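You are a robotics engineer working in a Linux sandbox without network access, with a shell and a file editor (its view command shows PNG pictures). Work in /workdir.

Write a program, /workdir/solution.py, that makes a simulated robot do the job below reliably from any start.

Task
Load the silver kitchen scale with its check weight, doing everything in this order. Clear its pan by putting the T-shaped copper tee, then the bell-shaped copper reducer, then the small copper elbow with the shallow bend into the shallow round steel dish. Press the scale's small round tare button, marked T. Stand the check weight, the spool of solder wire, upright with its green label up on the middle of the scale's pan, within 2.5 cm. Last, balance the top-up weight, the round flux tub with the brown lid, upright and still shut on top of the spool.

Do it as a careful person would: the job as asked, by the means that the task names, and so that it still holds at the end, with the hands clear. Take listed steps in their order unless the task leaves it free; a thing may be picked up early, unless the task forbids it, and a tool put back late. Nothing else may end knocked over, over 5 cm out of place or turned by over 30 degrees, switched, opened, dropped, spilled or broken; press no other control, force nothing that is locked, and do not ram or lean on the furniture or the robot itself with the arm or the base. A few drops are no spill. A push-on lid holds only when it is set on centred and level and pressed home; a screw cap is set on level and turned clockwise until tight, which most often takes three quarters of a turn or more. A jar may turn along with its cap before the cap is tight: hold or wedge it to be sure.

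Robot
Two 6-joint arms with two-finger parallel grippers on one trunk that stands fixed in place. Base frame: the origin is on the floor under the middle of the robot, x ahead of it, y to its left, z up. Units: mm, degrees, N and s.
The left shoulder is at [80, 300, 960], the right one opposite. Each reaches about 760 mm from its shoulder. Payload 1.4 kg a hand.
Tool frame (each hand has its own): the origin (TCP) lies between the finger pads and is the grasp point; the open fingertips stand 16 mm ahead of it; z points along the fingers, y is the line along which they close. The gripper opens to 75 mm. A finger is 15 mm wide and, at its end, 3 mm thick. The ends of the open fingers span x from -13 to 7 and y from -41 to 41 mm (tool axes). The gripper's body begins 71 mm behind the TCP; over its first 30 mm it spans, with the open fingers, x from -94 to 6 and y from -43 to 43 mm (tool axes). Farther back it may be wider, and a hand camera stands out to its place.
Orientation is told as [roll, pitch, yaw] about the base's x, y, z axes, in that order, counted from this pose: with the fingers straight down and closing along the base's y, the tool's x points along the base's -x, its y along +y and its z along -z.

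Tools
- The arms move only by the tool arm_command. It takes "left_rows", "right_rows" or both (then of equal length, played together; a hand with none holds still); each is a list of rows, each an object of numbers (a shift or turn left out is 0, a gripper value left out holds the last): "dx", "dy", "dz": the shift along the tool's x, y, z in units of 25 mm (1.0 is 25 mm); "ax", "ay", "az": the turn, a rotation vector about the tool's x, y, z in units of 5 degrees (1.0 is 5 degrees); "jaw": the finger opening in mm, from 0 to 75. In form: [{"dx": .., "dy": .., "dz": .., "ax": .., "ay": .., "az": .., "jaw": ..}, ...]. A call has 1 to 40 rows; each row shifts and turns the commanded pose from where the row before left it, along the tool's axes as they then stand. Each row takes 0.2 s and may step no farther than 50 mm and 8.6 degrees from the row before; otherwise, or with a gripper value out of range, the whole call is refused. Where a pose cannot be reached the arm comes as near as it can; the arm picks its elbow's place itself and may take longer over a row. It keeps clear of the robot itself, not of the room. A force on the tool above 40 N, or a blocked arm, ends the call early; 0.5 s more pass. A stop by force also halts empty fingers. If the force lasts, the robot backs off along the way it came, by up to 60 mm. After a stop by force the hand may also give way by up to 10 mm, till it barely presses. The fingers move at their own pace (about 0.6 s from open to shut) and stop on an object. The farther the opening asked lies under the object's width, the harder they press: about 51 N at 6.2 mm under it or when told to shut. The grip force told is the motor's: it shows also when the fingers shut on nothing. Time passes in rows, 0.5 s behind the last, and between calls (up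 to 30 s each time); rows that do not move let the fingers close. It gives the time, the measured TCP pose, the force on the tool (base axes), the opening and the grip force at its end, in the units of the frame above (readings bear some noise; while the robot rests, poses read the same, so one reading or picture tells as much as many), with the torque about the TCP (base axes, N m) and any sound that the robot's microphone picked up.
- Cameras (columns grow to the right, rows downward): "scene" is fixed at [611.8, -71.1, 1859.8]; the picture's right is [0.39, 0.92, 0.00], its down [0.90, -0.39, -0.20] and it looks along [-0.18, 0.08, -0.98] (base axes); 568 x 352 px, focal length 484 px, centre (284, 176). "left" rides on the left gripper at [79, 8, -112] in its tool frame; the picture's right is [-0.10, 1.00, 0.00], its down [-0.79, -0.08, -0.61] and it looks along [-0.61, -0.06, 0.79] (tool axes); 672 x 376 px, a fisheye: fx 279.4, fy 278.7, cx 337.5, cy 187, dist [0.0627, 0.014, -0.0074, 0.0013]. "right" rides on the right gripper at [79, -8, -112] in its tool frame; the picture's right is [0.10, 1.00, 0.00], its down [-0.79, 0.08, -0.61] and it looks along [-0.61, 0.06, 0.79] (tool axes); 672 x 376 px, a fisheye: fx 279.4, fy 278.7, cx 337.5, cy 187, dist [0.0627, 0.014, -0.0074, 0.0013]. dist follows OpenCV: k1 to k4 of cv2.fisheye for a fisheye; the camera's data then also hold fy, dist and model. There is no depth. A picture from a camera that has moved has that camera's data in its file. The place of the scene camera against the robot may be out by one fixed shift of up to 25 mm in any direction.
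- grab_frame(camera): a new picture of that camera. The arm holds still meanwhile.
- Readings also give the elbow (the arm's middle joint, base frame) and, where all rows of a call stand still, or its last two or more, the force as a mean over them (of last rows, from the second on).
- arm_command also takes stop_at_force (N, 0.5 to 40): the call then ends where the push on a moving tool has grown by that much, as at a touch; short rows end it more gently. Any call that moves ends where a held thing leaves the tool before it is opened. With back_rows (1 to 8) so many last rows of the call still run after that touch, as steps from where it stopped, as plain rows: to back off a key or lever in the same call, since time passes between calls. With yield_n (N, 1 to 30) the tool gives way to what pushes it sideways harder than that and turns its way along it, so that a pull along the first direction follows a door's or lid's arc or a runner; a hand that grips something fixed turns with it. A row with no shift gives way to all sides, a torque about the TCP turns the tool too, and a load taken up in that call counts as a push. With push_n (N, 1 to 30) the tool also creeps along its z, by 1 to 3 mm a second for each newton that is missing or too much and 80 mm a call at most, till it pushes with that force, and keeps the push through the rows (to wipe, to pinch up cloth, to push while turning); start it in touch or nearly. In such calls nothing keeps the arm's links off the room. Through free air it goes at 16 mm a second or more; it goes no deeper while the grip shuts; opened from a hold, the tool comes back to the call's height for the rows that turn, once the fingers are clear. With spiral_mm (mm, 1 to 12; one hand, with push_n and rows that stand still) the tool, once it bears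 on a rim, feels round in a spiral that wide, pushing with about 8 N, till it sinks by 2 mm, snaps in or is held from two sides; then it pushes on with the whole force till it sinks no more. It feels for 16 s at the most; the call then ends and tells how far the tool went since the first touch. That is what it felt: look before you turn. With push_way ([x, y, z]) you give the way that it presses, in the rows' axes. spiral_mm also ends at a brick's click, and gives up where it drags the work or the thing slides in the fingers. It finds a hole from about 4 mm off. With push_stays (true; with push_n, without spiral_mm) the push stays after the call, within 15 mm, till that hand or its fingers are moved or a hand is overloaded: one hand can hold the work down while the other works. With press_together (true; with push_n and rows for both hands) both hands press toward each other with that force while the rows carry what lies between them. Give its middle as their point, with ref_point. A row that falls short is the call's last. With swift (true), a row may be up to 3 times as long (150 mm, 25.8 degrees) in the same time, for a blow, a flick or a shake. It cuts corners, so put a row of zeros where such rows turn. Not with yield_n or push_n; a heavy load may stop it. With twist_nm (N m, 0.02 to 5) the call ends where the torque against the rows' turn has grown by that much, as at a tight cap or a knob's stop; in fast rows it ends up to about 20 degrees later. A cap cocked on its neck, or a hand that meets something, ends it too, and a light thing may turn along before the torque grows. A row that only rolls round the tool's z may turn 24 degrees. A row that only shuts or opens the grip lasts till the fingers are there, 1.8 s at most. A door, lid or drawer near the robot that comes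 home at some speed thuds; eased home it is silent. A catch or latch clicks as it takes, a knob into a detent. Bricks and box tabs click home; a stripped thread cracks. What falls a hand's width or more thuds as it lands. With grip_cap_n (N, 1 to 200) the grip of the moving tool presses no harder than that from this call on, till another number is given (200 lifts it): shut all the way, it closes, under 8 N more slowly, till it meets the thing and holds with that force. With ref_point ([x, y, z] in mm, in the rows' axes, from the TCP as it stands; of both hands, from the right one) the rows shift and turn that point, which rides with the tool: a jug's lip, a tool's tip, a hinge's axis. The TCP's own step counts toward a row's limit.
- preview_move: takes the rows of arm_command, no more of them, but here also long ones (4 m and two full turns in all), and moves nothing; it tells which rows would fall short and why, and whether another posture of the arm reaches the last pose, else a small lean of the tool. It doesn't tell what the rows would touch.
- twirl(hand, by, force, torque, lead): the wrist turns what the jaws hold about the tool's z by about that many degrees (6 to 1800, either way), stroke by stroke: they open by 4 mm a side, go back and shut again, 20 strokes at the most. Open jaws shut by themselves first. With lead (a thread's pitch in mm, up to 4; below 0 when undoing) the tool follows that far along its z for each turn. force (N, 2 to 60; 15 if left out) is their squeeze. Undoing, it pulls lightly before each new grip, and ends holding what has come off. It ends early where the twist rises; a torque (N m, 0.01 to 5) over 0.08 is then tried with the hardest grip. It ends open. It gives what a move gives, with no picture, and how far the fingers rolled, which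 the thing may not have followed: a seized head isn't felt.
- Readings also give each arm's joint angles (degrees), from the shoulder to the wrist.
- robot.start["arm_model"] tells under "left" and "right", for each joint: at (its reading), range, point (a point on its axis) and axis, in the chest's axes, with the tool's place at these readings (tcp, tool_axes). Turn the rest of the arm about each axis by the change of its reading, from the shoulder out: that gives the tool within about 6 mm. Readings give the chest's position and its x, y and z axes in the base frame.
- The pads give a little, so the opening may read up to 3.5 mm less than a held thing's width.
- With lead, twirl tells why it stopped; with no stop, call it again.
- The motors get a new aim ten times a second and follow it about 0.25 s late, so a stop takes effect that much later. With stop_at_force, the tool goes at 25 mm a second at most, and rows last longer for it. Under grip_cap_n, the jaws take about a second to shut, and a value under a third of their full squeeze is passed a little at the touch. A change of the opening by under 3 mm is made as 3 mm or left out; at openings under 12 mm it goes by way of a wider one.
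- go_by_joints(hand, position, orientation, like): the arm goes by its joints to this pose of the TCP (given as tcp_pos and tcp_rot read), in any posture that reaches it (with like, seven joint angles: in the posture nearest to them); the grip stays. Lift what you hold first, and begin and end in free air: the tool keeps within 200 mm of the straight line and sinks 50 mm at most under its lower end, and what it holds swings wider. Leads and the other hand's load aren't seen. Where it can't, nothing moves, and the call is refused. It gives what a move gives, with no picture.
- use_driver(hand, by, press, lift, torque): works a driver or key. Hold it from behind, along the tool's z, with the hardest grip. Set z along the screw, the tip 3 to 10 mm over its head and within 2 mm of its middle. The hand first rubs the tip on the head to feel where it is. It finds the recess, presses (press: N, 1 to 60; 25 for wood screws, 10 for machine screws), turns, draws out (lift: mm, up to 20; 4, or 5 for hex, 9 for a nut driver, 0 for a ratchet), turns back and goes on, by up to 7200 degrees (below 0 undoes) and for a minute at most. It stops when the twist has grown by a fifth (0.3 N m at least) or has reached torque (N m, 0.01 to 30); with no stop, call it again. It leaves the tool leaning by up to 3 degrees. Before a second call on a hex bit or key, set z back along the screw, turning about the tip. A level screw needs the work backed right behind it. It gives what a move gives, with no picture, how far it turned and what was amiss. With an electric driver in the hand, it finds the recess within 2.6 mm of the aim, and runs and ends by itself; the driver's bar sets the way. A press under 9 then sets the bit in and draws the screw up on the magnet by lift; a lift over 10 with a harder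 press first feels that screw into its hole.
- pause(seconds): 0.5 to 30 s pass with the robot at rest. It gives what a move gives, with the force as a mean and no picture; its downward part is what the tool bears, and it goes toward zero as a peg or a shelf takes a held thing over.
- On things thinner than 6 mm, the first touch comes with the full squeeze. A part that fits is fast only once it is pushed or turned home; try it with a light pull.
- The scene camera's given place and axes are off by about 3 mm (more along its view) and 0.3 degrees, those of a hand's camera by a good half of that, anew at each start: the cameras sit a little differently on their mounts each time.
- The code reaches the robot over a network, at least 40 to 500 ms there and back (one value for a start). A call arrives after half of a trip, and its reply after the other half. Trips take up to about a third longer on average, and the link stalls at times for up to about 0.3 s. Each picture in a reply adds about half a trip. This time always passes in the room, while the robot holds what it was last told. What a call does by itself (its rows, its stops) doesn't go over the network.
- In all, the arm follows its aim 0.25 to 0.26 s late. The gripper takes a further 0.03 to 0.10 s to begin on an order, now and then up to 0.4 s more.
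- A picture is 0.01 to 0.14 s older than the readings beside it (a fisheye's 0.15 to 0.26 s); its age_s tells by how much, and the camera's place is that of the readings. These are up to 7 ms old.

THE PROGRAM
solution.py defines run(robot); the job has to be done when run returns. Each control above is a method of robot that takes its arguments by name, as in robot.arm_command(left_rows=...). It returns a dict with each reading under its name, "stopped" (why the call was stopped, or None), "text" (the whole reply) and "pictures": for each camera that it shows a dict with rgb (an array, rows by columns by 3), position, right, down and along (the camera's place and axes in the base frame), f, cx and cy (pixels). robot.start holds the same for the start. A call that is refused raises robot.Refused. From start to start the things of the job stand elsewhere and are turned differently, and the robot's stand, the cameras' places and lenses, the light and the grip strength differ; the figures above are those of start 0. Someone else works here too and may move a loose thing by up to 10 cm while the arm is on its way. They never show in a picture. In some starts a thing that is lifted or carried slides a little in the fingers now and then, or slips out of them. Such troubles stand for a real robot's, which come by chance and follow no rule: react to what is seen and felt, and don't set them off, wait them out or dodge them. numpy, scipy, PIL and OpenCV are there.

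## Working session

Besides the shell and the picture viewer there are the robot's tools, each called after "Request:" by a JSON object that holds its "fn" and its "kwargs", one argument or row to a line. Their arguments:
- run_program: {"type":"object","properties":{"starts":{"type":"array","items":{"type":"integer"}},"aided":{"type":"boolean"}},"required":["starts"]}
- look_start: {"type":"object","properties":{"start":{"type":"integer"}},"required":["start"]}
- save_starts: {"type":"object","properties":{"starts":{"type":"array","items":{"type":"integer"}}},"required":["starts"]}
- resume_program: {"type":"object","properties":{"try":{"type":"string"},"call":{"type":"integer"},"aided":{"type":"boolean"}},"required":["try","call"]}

Start 0 reads:
clock: 0.0
left_tcp_pos: [306.3, 298.0, 885.2]
left_tcp_rot: [-0.3, -0.2, -0.4]
left_ft_force: [0.3, 0.8, -1.0]
left_moment: [0.01, -0.03, 0.01]
left_width: 75.0
left_grip_force: 0.1
left_joint angles: [0.2, 7.9, 0.0, 118.2, 53.7, 89.7, -0.2]
left_elbow: [116.0, 300.0, 1222.1]
right_tcp_pos: [306.4, -299.9, 884.4]
right_tcp_rot: [0.4, -0.2, 0.0]
right_ft_force: [-0.5, 0.1, 0.1]
right_moment: [-0.02, -0.02, 0.02]
right_width: 75.0
right_grip_force: 0.0
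right_joint angles: [-0.2, 7.9, 0.0, 118.3, 53.6, 89.6, -0.2]
right_elbow: [115.9, -300.1, 1221.0]
chest position: [-0.1, 0.0, 960.2]
chest axes: [[1.0, 0.0, 0.0], [0.0, 1.0, 0.0], [0.0, 0.0, 1.0]]
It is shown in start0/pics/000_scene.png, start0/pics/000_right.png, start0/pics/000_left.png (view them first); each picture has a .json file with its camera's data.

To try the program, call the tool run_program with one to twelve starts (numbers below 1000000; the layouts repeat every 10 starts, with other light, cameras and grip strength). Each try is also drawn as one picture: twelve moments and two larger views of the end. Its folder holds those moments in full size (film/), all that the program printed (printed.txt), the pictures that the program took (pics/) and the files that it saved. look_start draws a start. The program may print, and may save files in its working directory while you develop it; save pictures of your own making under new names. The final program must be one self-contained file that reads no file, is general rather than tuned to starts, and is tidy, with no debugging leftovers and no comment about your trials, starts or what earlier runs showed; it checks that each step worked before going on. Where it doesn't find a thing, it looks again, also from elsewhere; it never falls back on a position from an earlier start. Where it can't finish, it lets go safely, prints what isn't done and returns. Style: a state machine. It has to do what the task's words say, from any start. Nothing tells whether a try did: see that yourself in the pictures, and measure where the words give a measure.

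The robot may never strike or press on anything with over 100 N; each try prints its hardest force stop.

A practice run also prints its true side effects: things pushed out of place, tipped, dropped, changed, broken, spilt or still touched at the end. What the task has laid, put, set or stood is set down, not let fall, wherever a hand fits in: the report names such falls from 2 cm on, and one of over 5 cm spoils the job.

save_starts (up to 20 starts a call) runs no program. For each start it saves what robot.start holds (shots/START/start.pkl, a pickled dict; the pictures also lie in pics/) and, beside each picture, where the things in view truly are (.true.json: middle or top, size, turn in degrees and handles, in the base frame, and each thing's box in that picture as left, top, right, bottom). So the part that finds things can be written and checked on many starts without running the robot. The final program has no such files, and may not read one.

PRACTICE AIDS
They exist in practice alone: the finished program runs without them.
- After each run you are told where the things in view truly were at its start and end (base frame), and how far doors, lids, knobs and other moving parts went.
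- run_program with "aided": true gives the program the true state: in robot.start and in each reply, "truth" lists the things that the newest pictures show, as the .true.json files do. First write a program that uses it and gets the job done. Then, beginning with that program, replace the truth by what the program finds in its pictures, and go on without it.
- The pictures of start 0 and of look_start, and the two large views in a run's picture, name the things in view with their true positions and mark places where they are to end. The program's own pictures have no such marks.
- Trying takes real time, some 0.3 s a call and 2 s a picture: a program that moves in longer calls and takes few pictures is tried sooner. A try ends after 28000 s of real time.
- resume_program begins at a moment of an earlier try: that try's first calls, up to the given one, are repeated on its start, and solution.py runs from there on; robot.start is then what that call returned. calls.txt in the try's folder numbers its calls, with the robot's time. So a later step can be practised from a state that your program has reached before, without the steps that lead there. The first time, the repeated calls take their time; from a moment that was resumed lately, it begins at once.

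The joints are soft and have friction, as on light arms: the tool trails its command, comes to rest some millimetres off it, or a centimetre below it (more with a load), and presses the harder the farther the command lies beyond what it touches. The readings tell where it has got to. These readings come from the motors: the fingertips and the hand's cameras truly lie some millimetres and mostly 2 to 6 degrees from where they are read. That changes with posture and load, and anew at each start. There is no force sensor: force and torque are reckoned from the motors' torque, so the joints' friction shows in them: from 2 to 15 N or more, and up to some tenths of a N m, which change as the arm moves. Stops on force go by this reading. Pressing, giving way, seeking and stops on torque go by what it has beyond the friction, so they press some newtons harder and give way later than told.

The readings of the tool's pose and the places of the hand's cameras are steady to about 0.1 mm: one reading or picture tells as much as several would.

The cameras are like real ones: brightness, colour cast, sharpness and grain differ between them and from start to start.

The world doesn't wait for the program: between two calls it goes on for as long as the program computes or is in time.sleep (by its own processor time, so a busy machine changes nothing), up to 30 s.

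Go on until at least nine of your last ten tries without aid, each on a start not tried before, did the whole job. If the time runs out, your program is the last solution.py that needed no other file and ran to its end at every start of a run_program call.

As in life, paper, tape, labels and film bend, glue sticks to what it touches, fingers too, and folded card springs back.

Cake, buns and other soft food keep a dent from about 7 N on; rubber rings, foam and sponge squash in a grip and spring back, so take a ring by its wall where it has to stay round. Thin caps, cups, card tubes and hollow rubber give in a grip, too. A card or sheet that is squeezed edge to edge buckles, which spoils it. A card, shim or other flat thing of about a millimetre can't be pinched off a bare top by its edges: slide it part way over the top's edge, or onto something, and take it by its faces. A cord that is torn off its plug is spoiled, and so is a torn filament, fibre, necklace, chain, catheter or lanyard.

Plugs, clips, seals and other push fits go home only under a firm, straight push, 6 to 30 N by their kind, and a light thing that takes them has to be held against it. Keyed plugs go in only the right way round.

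```bash
cd /workdir; ls -laR . | head -50; for f in start0/pics/*.json; do echo $f; cat $f; echo; done; nproc; free -g; python3 -V; pip list 2>/dev/null
```

```text
.:
total 16
drwxr-xr-x  4 agent agent 4096 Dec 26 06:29 .
drwxr-xr-x 22 root  root  4096 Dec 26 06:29 ..
drwxr-xr-x  2 agent agent 4096 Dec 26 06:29 pics
drwxr-xr-x  3 agent agent 4096 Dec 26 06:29 start0

./pics:
total 8
drwxr-xr-x 2 agent agent 4096 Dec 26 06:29 .
drwxr-xr-x 4 agent agent 4096 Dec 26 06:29 ..

./start0:
total 12
drwxr-xr-x 3 agent agent 4096 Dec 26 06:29 .
drwxr-xr-x 4 agent agent 4096 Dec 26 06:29 ..
drwxr-xr-x 2 agent agent 4096 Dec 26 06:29 pics

./start0/pics:
total 920
drwxr-xr-x 2 agent agent   4096 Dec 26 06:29 .
drwxr-xr-x 3 agent agent   4096 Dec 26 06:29 ..
-rw-r--r-- 1 agent agent    271 Jan  1  1970 000_left.json
-rw-r--r-- 1 agent agent 329279 Jan  1  1970 000_left.png
-rw-r--r-- 1 agent agent    270 Jan  1  1970 000_right.json
-rw-r--r-- 1 agent agent 255097 Jan  1  1970 000_right.png
-rw-r--r-- 1 agent agent    194 Jan  1  1970 000_scene.json
-rw-r--r-- 1 agent agent 329444 Jan  1  1970 000_scene.png
start0/pics/000_left.json
{"position": [227.2, 306.9, 998.1], "right": [0.1037, 0.9946, -0.0052], "down": [0.7839, -0.0786, 0.6158], "along": [0.6121, -0.068, -0.7879], "f": 279.4, "cx": 337.5, "cy": 187.0, "fy": 278.7, "dist": [0.0627, 0.014, -0.0074, 0.0013], "model": "fisheye", "age_s": 0.161}
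start0/pics/000_right.json
{"position": [227.1, -308.3, 996.9], "right": [-0.0978, 0.9952, 0.0076], "down": [0.7853, 0.0725, 0.6148], "along": [0.6113, 0.0662, -0.7887], "f": 279.4, "cx": 337.5, "cy": 187.0, "fy": 278.7, "dist": [0.0627, 0.014, -0.0074, 0.0013], "model": "fisheye", "age_s": 0.22}
start0/pics/000_scene.json
{"position": [611.8, -71.1, 1859.8], "right": [0.3949, 0.9187, 0.0], "down": [0.9004, -0.387, -0.1985], "along": [-0.1824, 0.0784, -0.9801], "f": 483.6, "cx": 284.0, "cy": 176.0, "age_s": 0.066}
2
               total        used        free      shared  buff/cache   available
Mem:               3           0           3           0           0           3
Swap:              0           0           0
Python 3.13.15
```

View /workdir/start0/pics/000_scene.png

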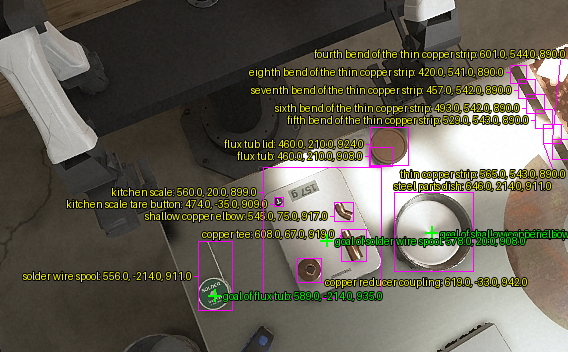

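View /workdir/start0/pics/000_right.png

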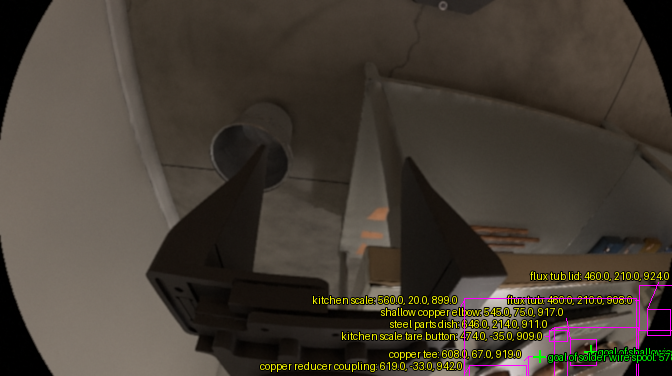

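View /workdir/start0/pics/000_left.png

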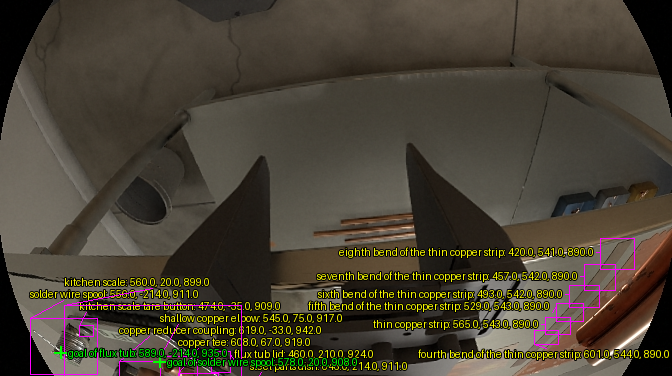

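Request:
{"fn": "save_starts", "kwargs": {
  "starts": [0,1,2,3,4,5,6,7,8,9,10,11,12,13,14,15,16,17,18,19]
}}

```text
shots/0: start.pkl, pics/000_scene.true.json, pics/000_right.true.json, pics/000_left.true.json
shots/1: start.pkl, pics/000_scene.true.json, pics/000_right.true.json, pics/000_left.true.json
shots/2: start.pkl, pics/000_scene.true.json, pics/000_right.true.json, pics/000_left.true.json
shots/3: start.pkl, pics/000_scene.true.json, pics/000_right.true.json, pics/000_left.true.json
shots/4: start.pkl, pics/000_scene.true.json, pics/000_right.true.json, pics/000_left.true.json
shots/5: start.pkl, pics/000_scene.true.json, pics/000_right.true.json, pics/000_left.true.json
shots/6: start.pkl, pics/000_scene.true.json, pics/000_right.true.json, pics/000_left.true.json
shots/7: start.pkl, pics/000_scene.true.json, pics/000_right.true.json, pics/000_left.true.json
shots/8: start.pkl, pics/000_scene.true.json, pics/000_right.true.json, pics/000_left.true.json
shots/9: start.pkl, pics/000_scene.true.json, pics/000_right.true.json, pics/000_left.true.json
shots/10: start.pkl, pics/000_scene.true.json, pics/000_right.true.json, pics/000_left.true.json
shots/11: start.pkl, pics/000_scene.true.json, pics/000_right.true.json, pics/000_left.true.json
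shots/12: start.pkl, pics/000_scene.true.json, pics/000_right.true.json, pics/000_left.true.json
shots/13: start.pkl, pics/000_scene.true.json, pics/000_right.true.json, pics/000_left.true.json
shots/14: start.pkl, pics/000_scene.true.json, pics/000_right.true.json, pics/000_left.true.json
shots/15: start.pkl, pics/000_scene.true.json, pics/000_right.true.json, pics/000_left.true.json
shots/16: start.pkl, pics/000_scene.true.json, pics/000_right.true.json, pics/000_left.true.json
shots/17: start.pkl, pics/000_scene.true.json, pics/000_right.true.json, pics/000_left.true.json
shots/18: start.pkl, pics/000_scene.true.json, pics/000_right.true.json, pics/000_left.true.json
shots/19: start.pkl, pics/000_scene.true.json, pics/000_right.true.json, pics/000_left.true.json
```

```bash
cd /workdir; python3 -c "
import numpy, scipy, cv2, PIL
print(numpy.__version__, scipy.__version__, cv2.__version__, PIL.__version__)
import importlib
for m in ['torch','sklearn','skimage','matplotlib','numba','mujoco']:
    try:
        importlib.import_module(m); print(m,'ok')
    except Exception as e: print(m,'no')
"; which gcc g++ cc clang
```

```text
2.3.5 1.16.1 4.12.0 12.3.0
torch no
sklearn no
skimage no
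matplotlib no
numba no
mujoco okwhich: no gcc in (/usr/local/sbin:/usr/local/bin:/usr/sbin:/usr/bin:/sbin:/bin)
which: no g++ in (/usr/local/sbin:/usr/local/bin:/usr/sbin:/usr/bin:/sbin:/bin)
which: no cc in (/usr/local/sbin:/usr/local/bin:/usr/sbin:/usr/bin:/sbin:/bin)
which: no clang in (/usr/local/sbin:/usr/local/bin:/usr/sbin:/usr/bin:/sbin:/bin)
```

```bash
cd /workdir; ls -R shots/0; cat shots/0/pics/000_scene.true.json; echo; python3 -c "
import pickle, numpy as np
s=pickle.load(open('shots/0/start.pkl','rb'))
for k,v in s.items():
    if k=='pictures':
        for c,p in v.items():
            print(c,{kk:(vv if kk!='rgb' else vv.shape) for kk,vv in p.items()})
    else: print(k,repr(v))
"
```

```text
shots/0:
pics
start.pkl

shots/0/pics:
000_left.json
000_left.png
000_left.true.json
000_right.json
000_right.png
000_right.true.json
000_scene.json
000_scene.png
000_scene.true.json
{"time_s": 0.0, "things": [{"name": "copper tee", "centre": [608.0, 67.0, 919.0], "size": [39.0, 25.0, 58.0], "yaw": 90.0, "tilt": 93, "foot_top_z": [903.0, 935.0], "box": [341, 229, 366, 261]}, {"name": "steel parts dish", "centre": [646.0, 214.0, 911.0], "size": [150.0, 146.0, 42.0], "yaw": 170.0, "tilt": 0, "foot_top_z": [890.0, 932.0], "box": [394, 192, 473, 271]}, {"name": "copper reducer coupling", "centre": [619.0, -33.0, 942.0], "size": [44.0, 44.0, 68.0], "yaw": -18.0, "tilt": 0, "foot_top_z": [908.0, 976.0], "box": [297, 258, 321, 282]}, {"name": "shallow copper elbow", "centre": [545.0, 75.0, 917.0], "size": [29.0, 18.0, 39.0], "yaw": 90.0, "tilt": 90, "foot_top_z": [908.0, 926.0], "box": [334, 202, 353, 221]}, {"name": "kitchen scale tare button", "centre": [474.0, -35.0, 909.0], "handles": [[474.0, -35.0, 911.0]], "moves": "slides", "axis": [0.0, 0.0, -1.0], "now": -0.0,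 "shut_open": [0.0, 2.0], "box": [274, 197, 283, 206]}, {"name": "solder wire spool", "centre": [556.0, -214.0, 911.0], "size": [58.0, 124.0, 42.0], "yaw": 90.0, "tilt": 0, "foot_top_z": [890.0, 932.0], "box": [198, 241, 232, 310]}, {"name": "kitchen scale pan", "top": [578.0, 20.0, 908.0], "size": [146.0, 140.0], "yaw": -90.0}, {"name": "flux tub", "centre": [460.0, 210.0, 908.0], "size": [68.0, 68.0, 35.0], "yaw": 90.0, "tilt": 0, "foot_top_z": [890.0, 925.0], "box": [369, 147, 392, 166]}, {"name": "flux tub lid", "centre": [460.0, 210.0, 924.0], "size": [76.0, 76.0, 10.0], "yaw": 90.0, "tilt": 0, "foot_top_z": [919.0, 929.0], "box": [370, 127, 408, 165]}, {"name": "eighth bend of the thin copper strip", "centre": [420.0, 541.0, 890.0], "moves": "turns", "axis": [-0.01, 1.0, 0.0], "pivot": [439.0, 542.0, 890.0], "now": -0.0, "shut_open": [0.0, 70.0], "box": [510, 65, 526, 83]}, {"name": "seventh bend of the thin copper strip", "centre": [457.0, 542.0, 890.0], "moves": "turns", "axis": [-0.01, 1.0, 0.0], "pivot": [475.0, 542.0, 890.0], "now": -0.0, "shut_open": [0.0, 70.0], "box": [518, 79, 535, 98]}, {"name": "sixth bend of the thin copper strip", "centre": [493.0, 542.0, 890.0], "moves": "turns", "axis": [-0.01, 1.0, 0.0], "pivot": [511.0, 543.0, 890.0], "now": -0.0, "shut_open": [0.0, 70.0], "box": [526, 94, 544, 113]}, {"name": "fifth bend of the thin copper strip", "centre": [529.0, 543.0, 890.0], "moves": "turns", "axis": [-0.01, 1.0, 0.0], "pivot": [547.0, 543.0, 890.0], "now": -0.0, "shut_open": [0.0, 70.0], "box": [535, 109, 552, 128]}, {"name": "thin copper strip", "centre": [565.0, 543.0, 890.0], "size": [22.0, 36.0, 1.0], "yaw": 90.0, "tilt": 0, "foot_top_z": [890.0, 891.0], "box": [543, 124, 561, 143]}, {"name": "kitchen scale", "centre": [560.0, 20.0, 899.0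], "size": [170.0, 220.0, 18.0], "yaw": -90.0, "tilt": 0, "foot_top_z": [890.0, 908.0], "box": [263, 167, 381, 298]}, {"name": "fourth bend of the thin copper strip", "centre": [601.0, 544.0, 890.0], "moves": "turns", "axis": [0.01, -1.0, 0.0], "pivot": [583.0, 544.0, 890.0], "now": -0.0, "shut_open": [0.0, 70.0], "box": [552, 139, 568, 159]}]}
stopped None
text 'clock: 0.0\nleft_tcp_pos: [306.3, 298.0, 885.2]\nleft_tcp_rot: [-0.3, -0.2, -0.4]\nleft_ft_force: [0.3, 0.8, -1.0]\nleft_moment: [0.01, -0.03, 0.01]\nleft_width: 75.0\nleft_grip_force: 0.1\nleft_joint angles: [0.2, 7.9, 0.0, 118.2, 53.7, 89.7, -0.2]\nleft_elbow: [116.0, 300.0, 1222.1]\nright_tcp_pos: [306.4, -299.9, 884.4]\nright_tcp_rot: [0.4, -0.2, 0.0]\nright_ft_force: [-0.5, 0.1, 0.1]\nright_moment: [-0.02, -0.02, 0.02]\nright_width: 75.0\nright_grip_force: 0.0\nright_joint angles: [-0.2, 7.9, 0.0, 118.3, 53.6, 89.6, -0.2]\nright_elbow: [115.9, -300.1, 1221.0]\nchest position: [-0.1, 0.0, 960.2]\nchest axes: [[1.0, 0.0, 0.0], [0.0, 1.0, 0.0], [0.0, 0.0, 1.0]]'
clock 0.0
left_tcp_pos [306.3, 298.0, 885.2]
left_tcp_rot [-0.3, -0.2, -0.4]
left_ft_force [0.3, 0.8, -1.0]
left_moment [0.01, -0.03, 0.01]
left_width 75.0
left_grip_force 0.1
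left_joint angles [0.2, 7.9, 0.0, 118.2, 53.7, 89.7, -0.2]
left_elbow [116.0, 300.0, 1222.1]
right_tcp_pos [306.4, -299.9, 884.4]
right_tcp_rot [0.4, -0.2, 0.0]
right_ft_force [-0.5, 0.1, 0.1]
right_moment [-0.02, -0.02, 0.02]
right_width 75.0
right_grip_force 0.0
right_joint angles [-0.2, 7.9, 0.0, 118.3, 53.6, 89.6, -0.2]
right_elbow [115.9, -300.1, 1221.0]
chest position [-0.1, 0.0, 960.2]
chest axes [[1.0, 0.0, 0.0], [0.0, 1.0, 0.0], [0.0, 0.0, 1.0]]
scene {'position': array([ 611.8,  -71.1, 1859.8]), 'right': array([0.3949, 0.9187, 0.    ]), 'down': array([ 0.9004, -0.387 , -0.1985]), 'along': array([-0.1824,  0.0784, -0.9801]), 'f': 483.6, 'cx': 284.0, 'cy': 176.0, 'age_s': 0.066, 'rgb': (352, 568, 3)}
right {'position': array([ 227.1, -308.3,  996.9]), 'right': array([-0.0978,  0.9952,  0.0076]), 'down': array([0.7853, 0.0725, 0.6148]), 'along': array([ 0.6113,  0.0662, -0.7887]), 'f': 279.4, 'cx': 337.5, 'cy': 187.0, 'fy': 278.7, 'dist': array([ 0.0627,  0.014 , -0.0074,  0.0013]), 'model': 'fisheye', 'age_s': 0.22, 'rgb': (376, 672, 3)}
left {'position': array([227.2, 306.9, 998.1]), 'right': array([ 0.1037,  0.9946, -0.0052]), 'down': array([ 0.7839, -0.0786,  0.6158]), 'along': array([ 0.6121, -0.068 , -0.7879]), 'f': 279.4, 'cx': 337.5, 'cy': 187.0, 'fy': 278.7, 'dist': array([ 0.0627,  0.014 , -0.0074,  0.0013]), 'model': 'fisheye', 'age_s': 0.161, 'rgb': (376, 672, 3)}
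arm_model {'left': {'at': [0.24, 7.88, 0.0, 118.22, 53.68, 89.65, -0.16], 'range': [[-148.0, 173.0], [-88.0, 118.0], [0.0, 0.0], [2.0, 175.0], [-88.0, 88.0], [2.0, 178.0], [-118.0, 118.0]], 'point': [[60.0, 300.0, -40.9], [80.0, 299.9, 0.0], [80.0, 299.9, 0.0], [116.2, 299.7, 261.5], [349.5, 298.7, 165.7], [389.3, 298.6, 91.8], [349.9, 298.5, 56.4]], 'axis': [[0.0, 0.0, -1.0], [0.0043, 1.0, 0.0], [0.0, 0.0, 0.0], [0.0043, 1.0, 0.0], [0.0043, 1.0, 0.0], [1.0, -0.0043, 0.004], [-0.004, 0.0061, 1.0]], 'slides': [False, False, False, False, False, False, False], 'tcp': [306.4, 298.1, -74.8], 'tool_axes': [[-1.0, 0.007, -0.004], [0.0071, 1.0, -0.0061], [0.004, -0.0061, -1.0]]}, 'right': {'at': [-0.21, 7.95, 0.0, 118.33, 53.57, 89.58, -0.17], 'range': [[-148.0, 173.0], [-88.0, 118.0], [0.0, 0.0], [2.0, 175.0], [-88.0, 88.0], [2.0, 178.0], [-118.0, 118.0]], 'point': [[60.0, -300.0, -40.9], [80.0, -300.0, 0.0], [80.0, -300.0, 0.0], [116.5, -300.2, 261.5], [349.5, -301.0, 164.9], [389.2, -301.2, 91.0], [349.8, -300.8, 55.6]], 'axis': [[0.0, 0.0, 1.0], [0.0036, 1.0, 0.0], [0.0, 0.0, 0.0], [0.0036, 1.0, 0.0], [0.0036, 1.0, 0.0], [-1.0, 0.0036, -0.0027], [0.0027, 0.0074, -1.0]], 'slides': [False, False, False, False, False, False, False], 'tcp': [306.2, -299.8, -75.5], 'tool_axes': [[-1.0, 0.0007, -0.0027], [0.0007, 1.0, 0.0074], [0.0027, 0.0074, -1.0]]}}
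```

```bash
cd /workdir; mkdir -p tmp; cat > tmp/mont.py <<'E'
import pickle, numpy as np, cv2, sys
def load(i): return pickle.load(open(f'/workdir/shots/{i}/start.pkl','rb'))
if __name__=='__main__':
  for name,ids in (('a',range(0,6)),('b',range(6,12)),('c',range(12,18))):
    ims=[]
    for i in ids:
        im=load(i)['pictures']['scene']['rgb'][:,:,::-1].copy()
        print(i,im.shape)
        im=cv2.resize(im,(852,528),interpolation=cv2.INTER_CUBIC)
        cv2.putText(im,str(i),(5,25),0,0.9,(0,255,255),2)
        ims.append(im)
    cv2.imwrite(f'/workdir/tmp/m_{name}.png',np.vstack([np.hstack(ims[k:k+2]) for k in (0,2,4)]))
E
python3 tmp/mont.py
```

```text
0 (352, 568, 3)
1 (352, 568, 3)
2 (352, 568, 3)
3 (352, 568, 3)
4 (352, 568, 3)
5 (352, 568, 3)
6 (352, 568, 3)
7 (352, 568, 3)
8 (352, 568, 3)
9 (352, 568, 3)
10 (352, 568, 3)
11 (352, 568, 3)
12 (352, 568, 3)
13 (352, 568, 3)
14 (352, 568, 3)
15 (352, 568, 3)
16 (352, 568, 3)
17 (352, 568, 3)
```

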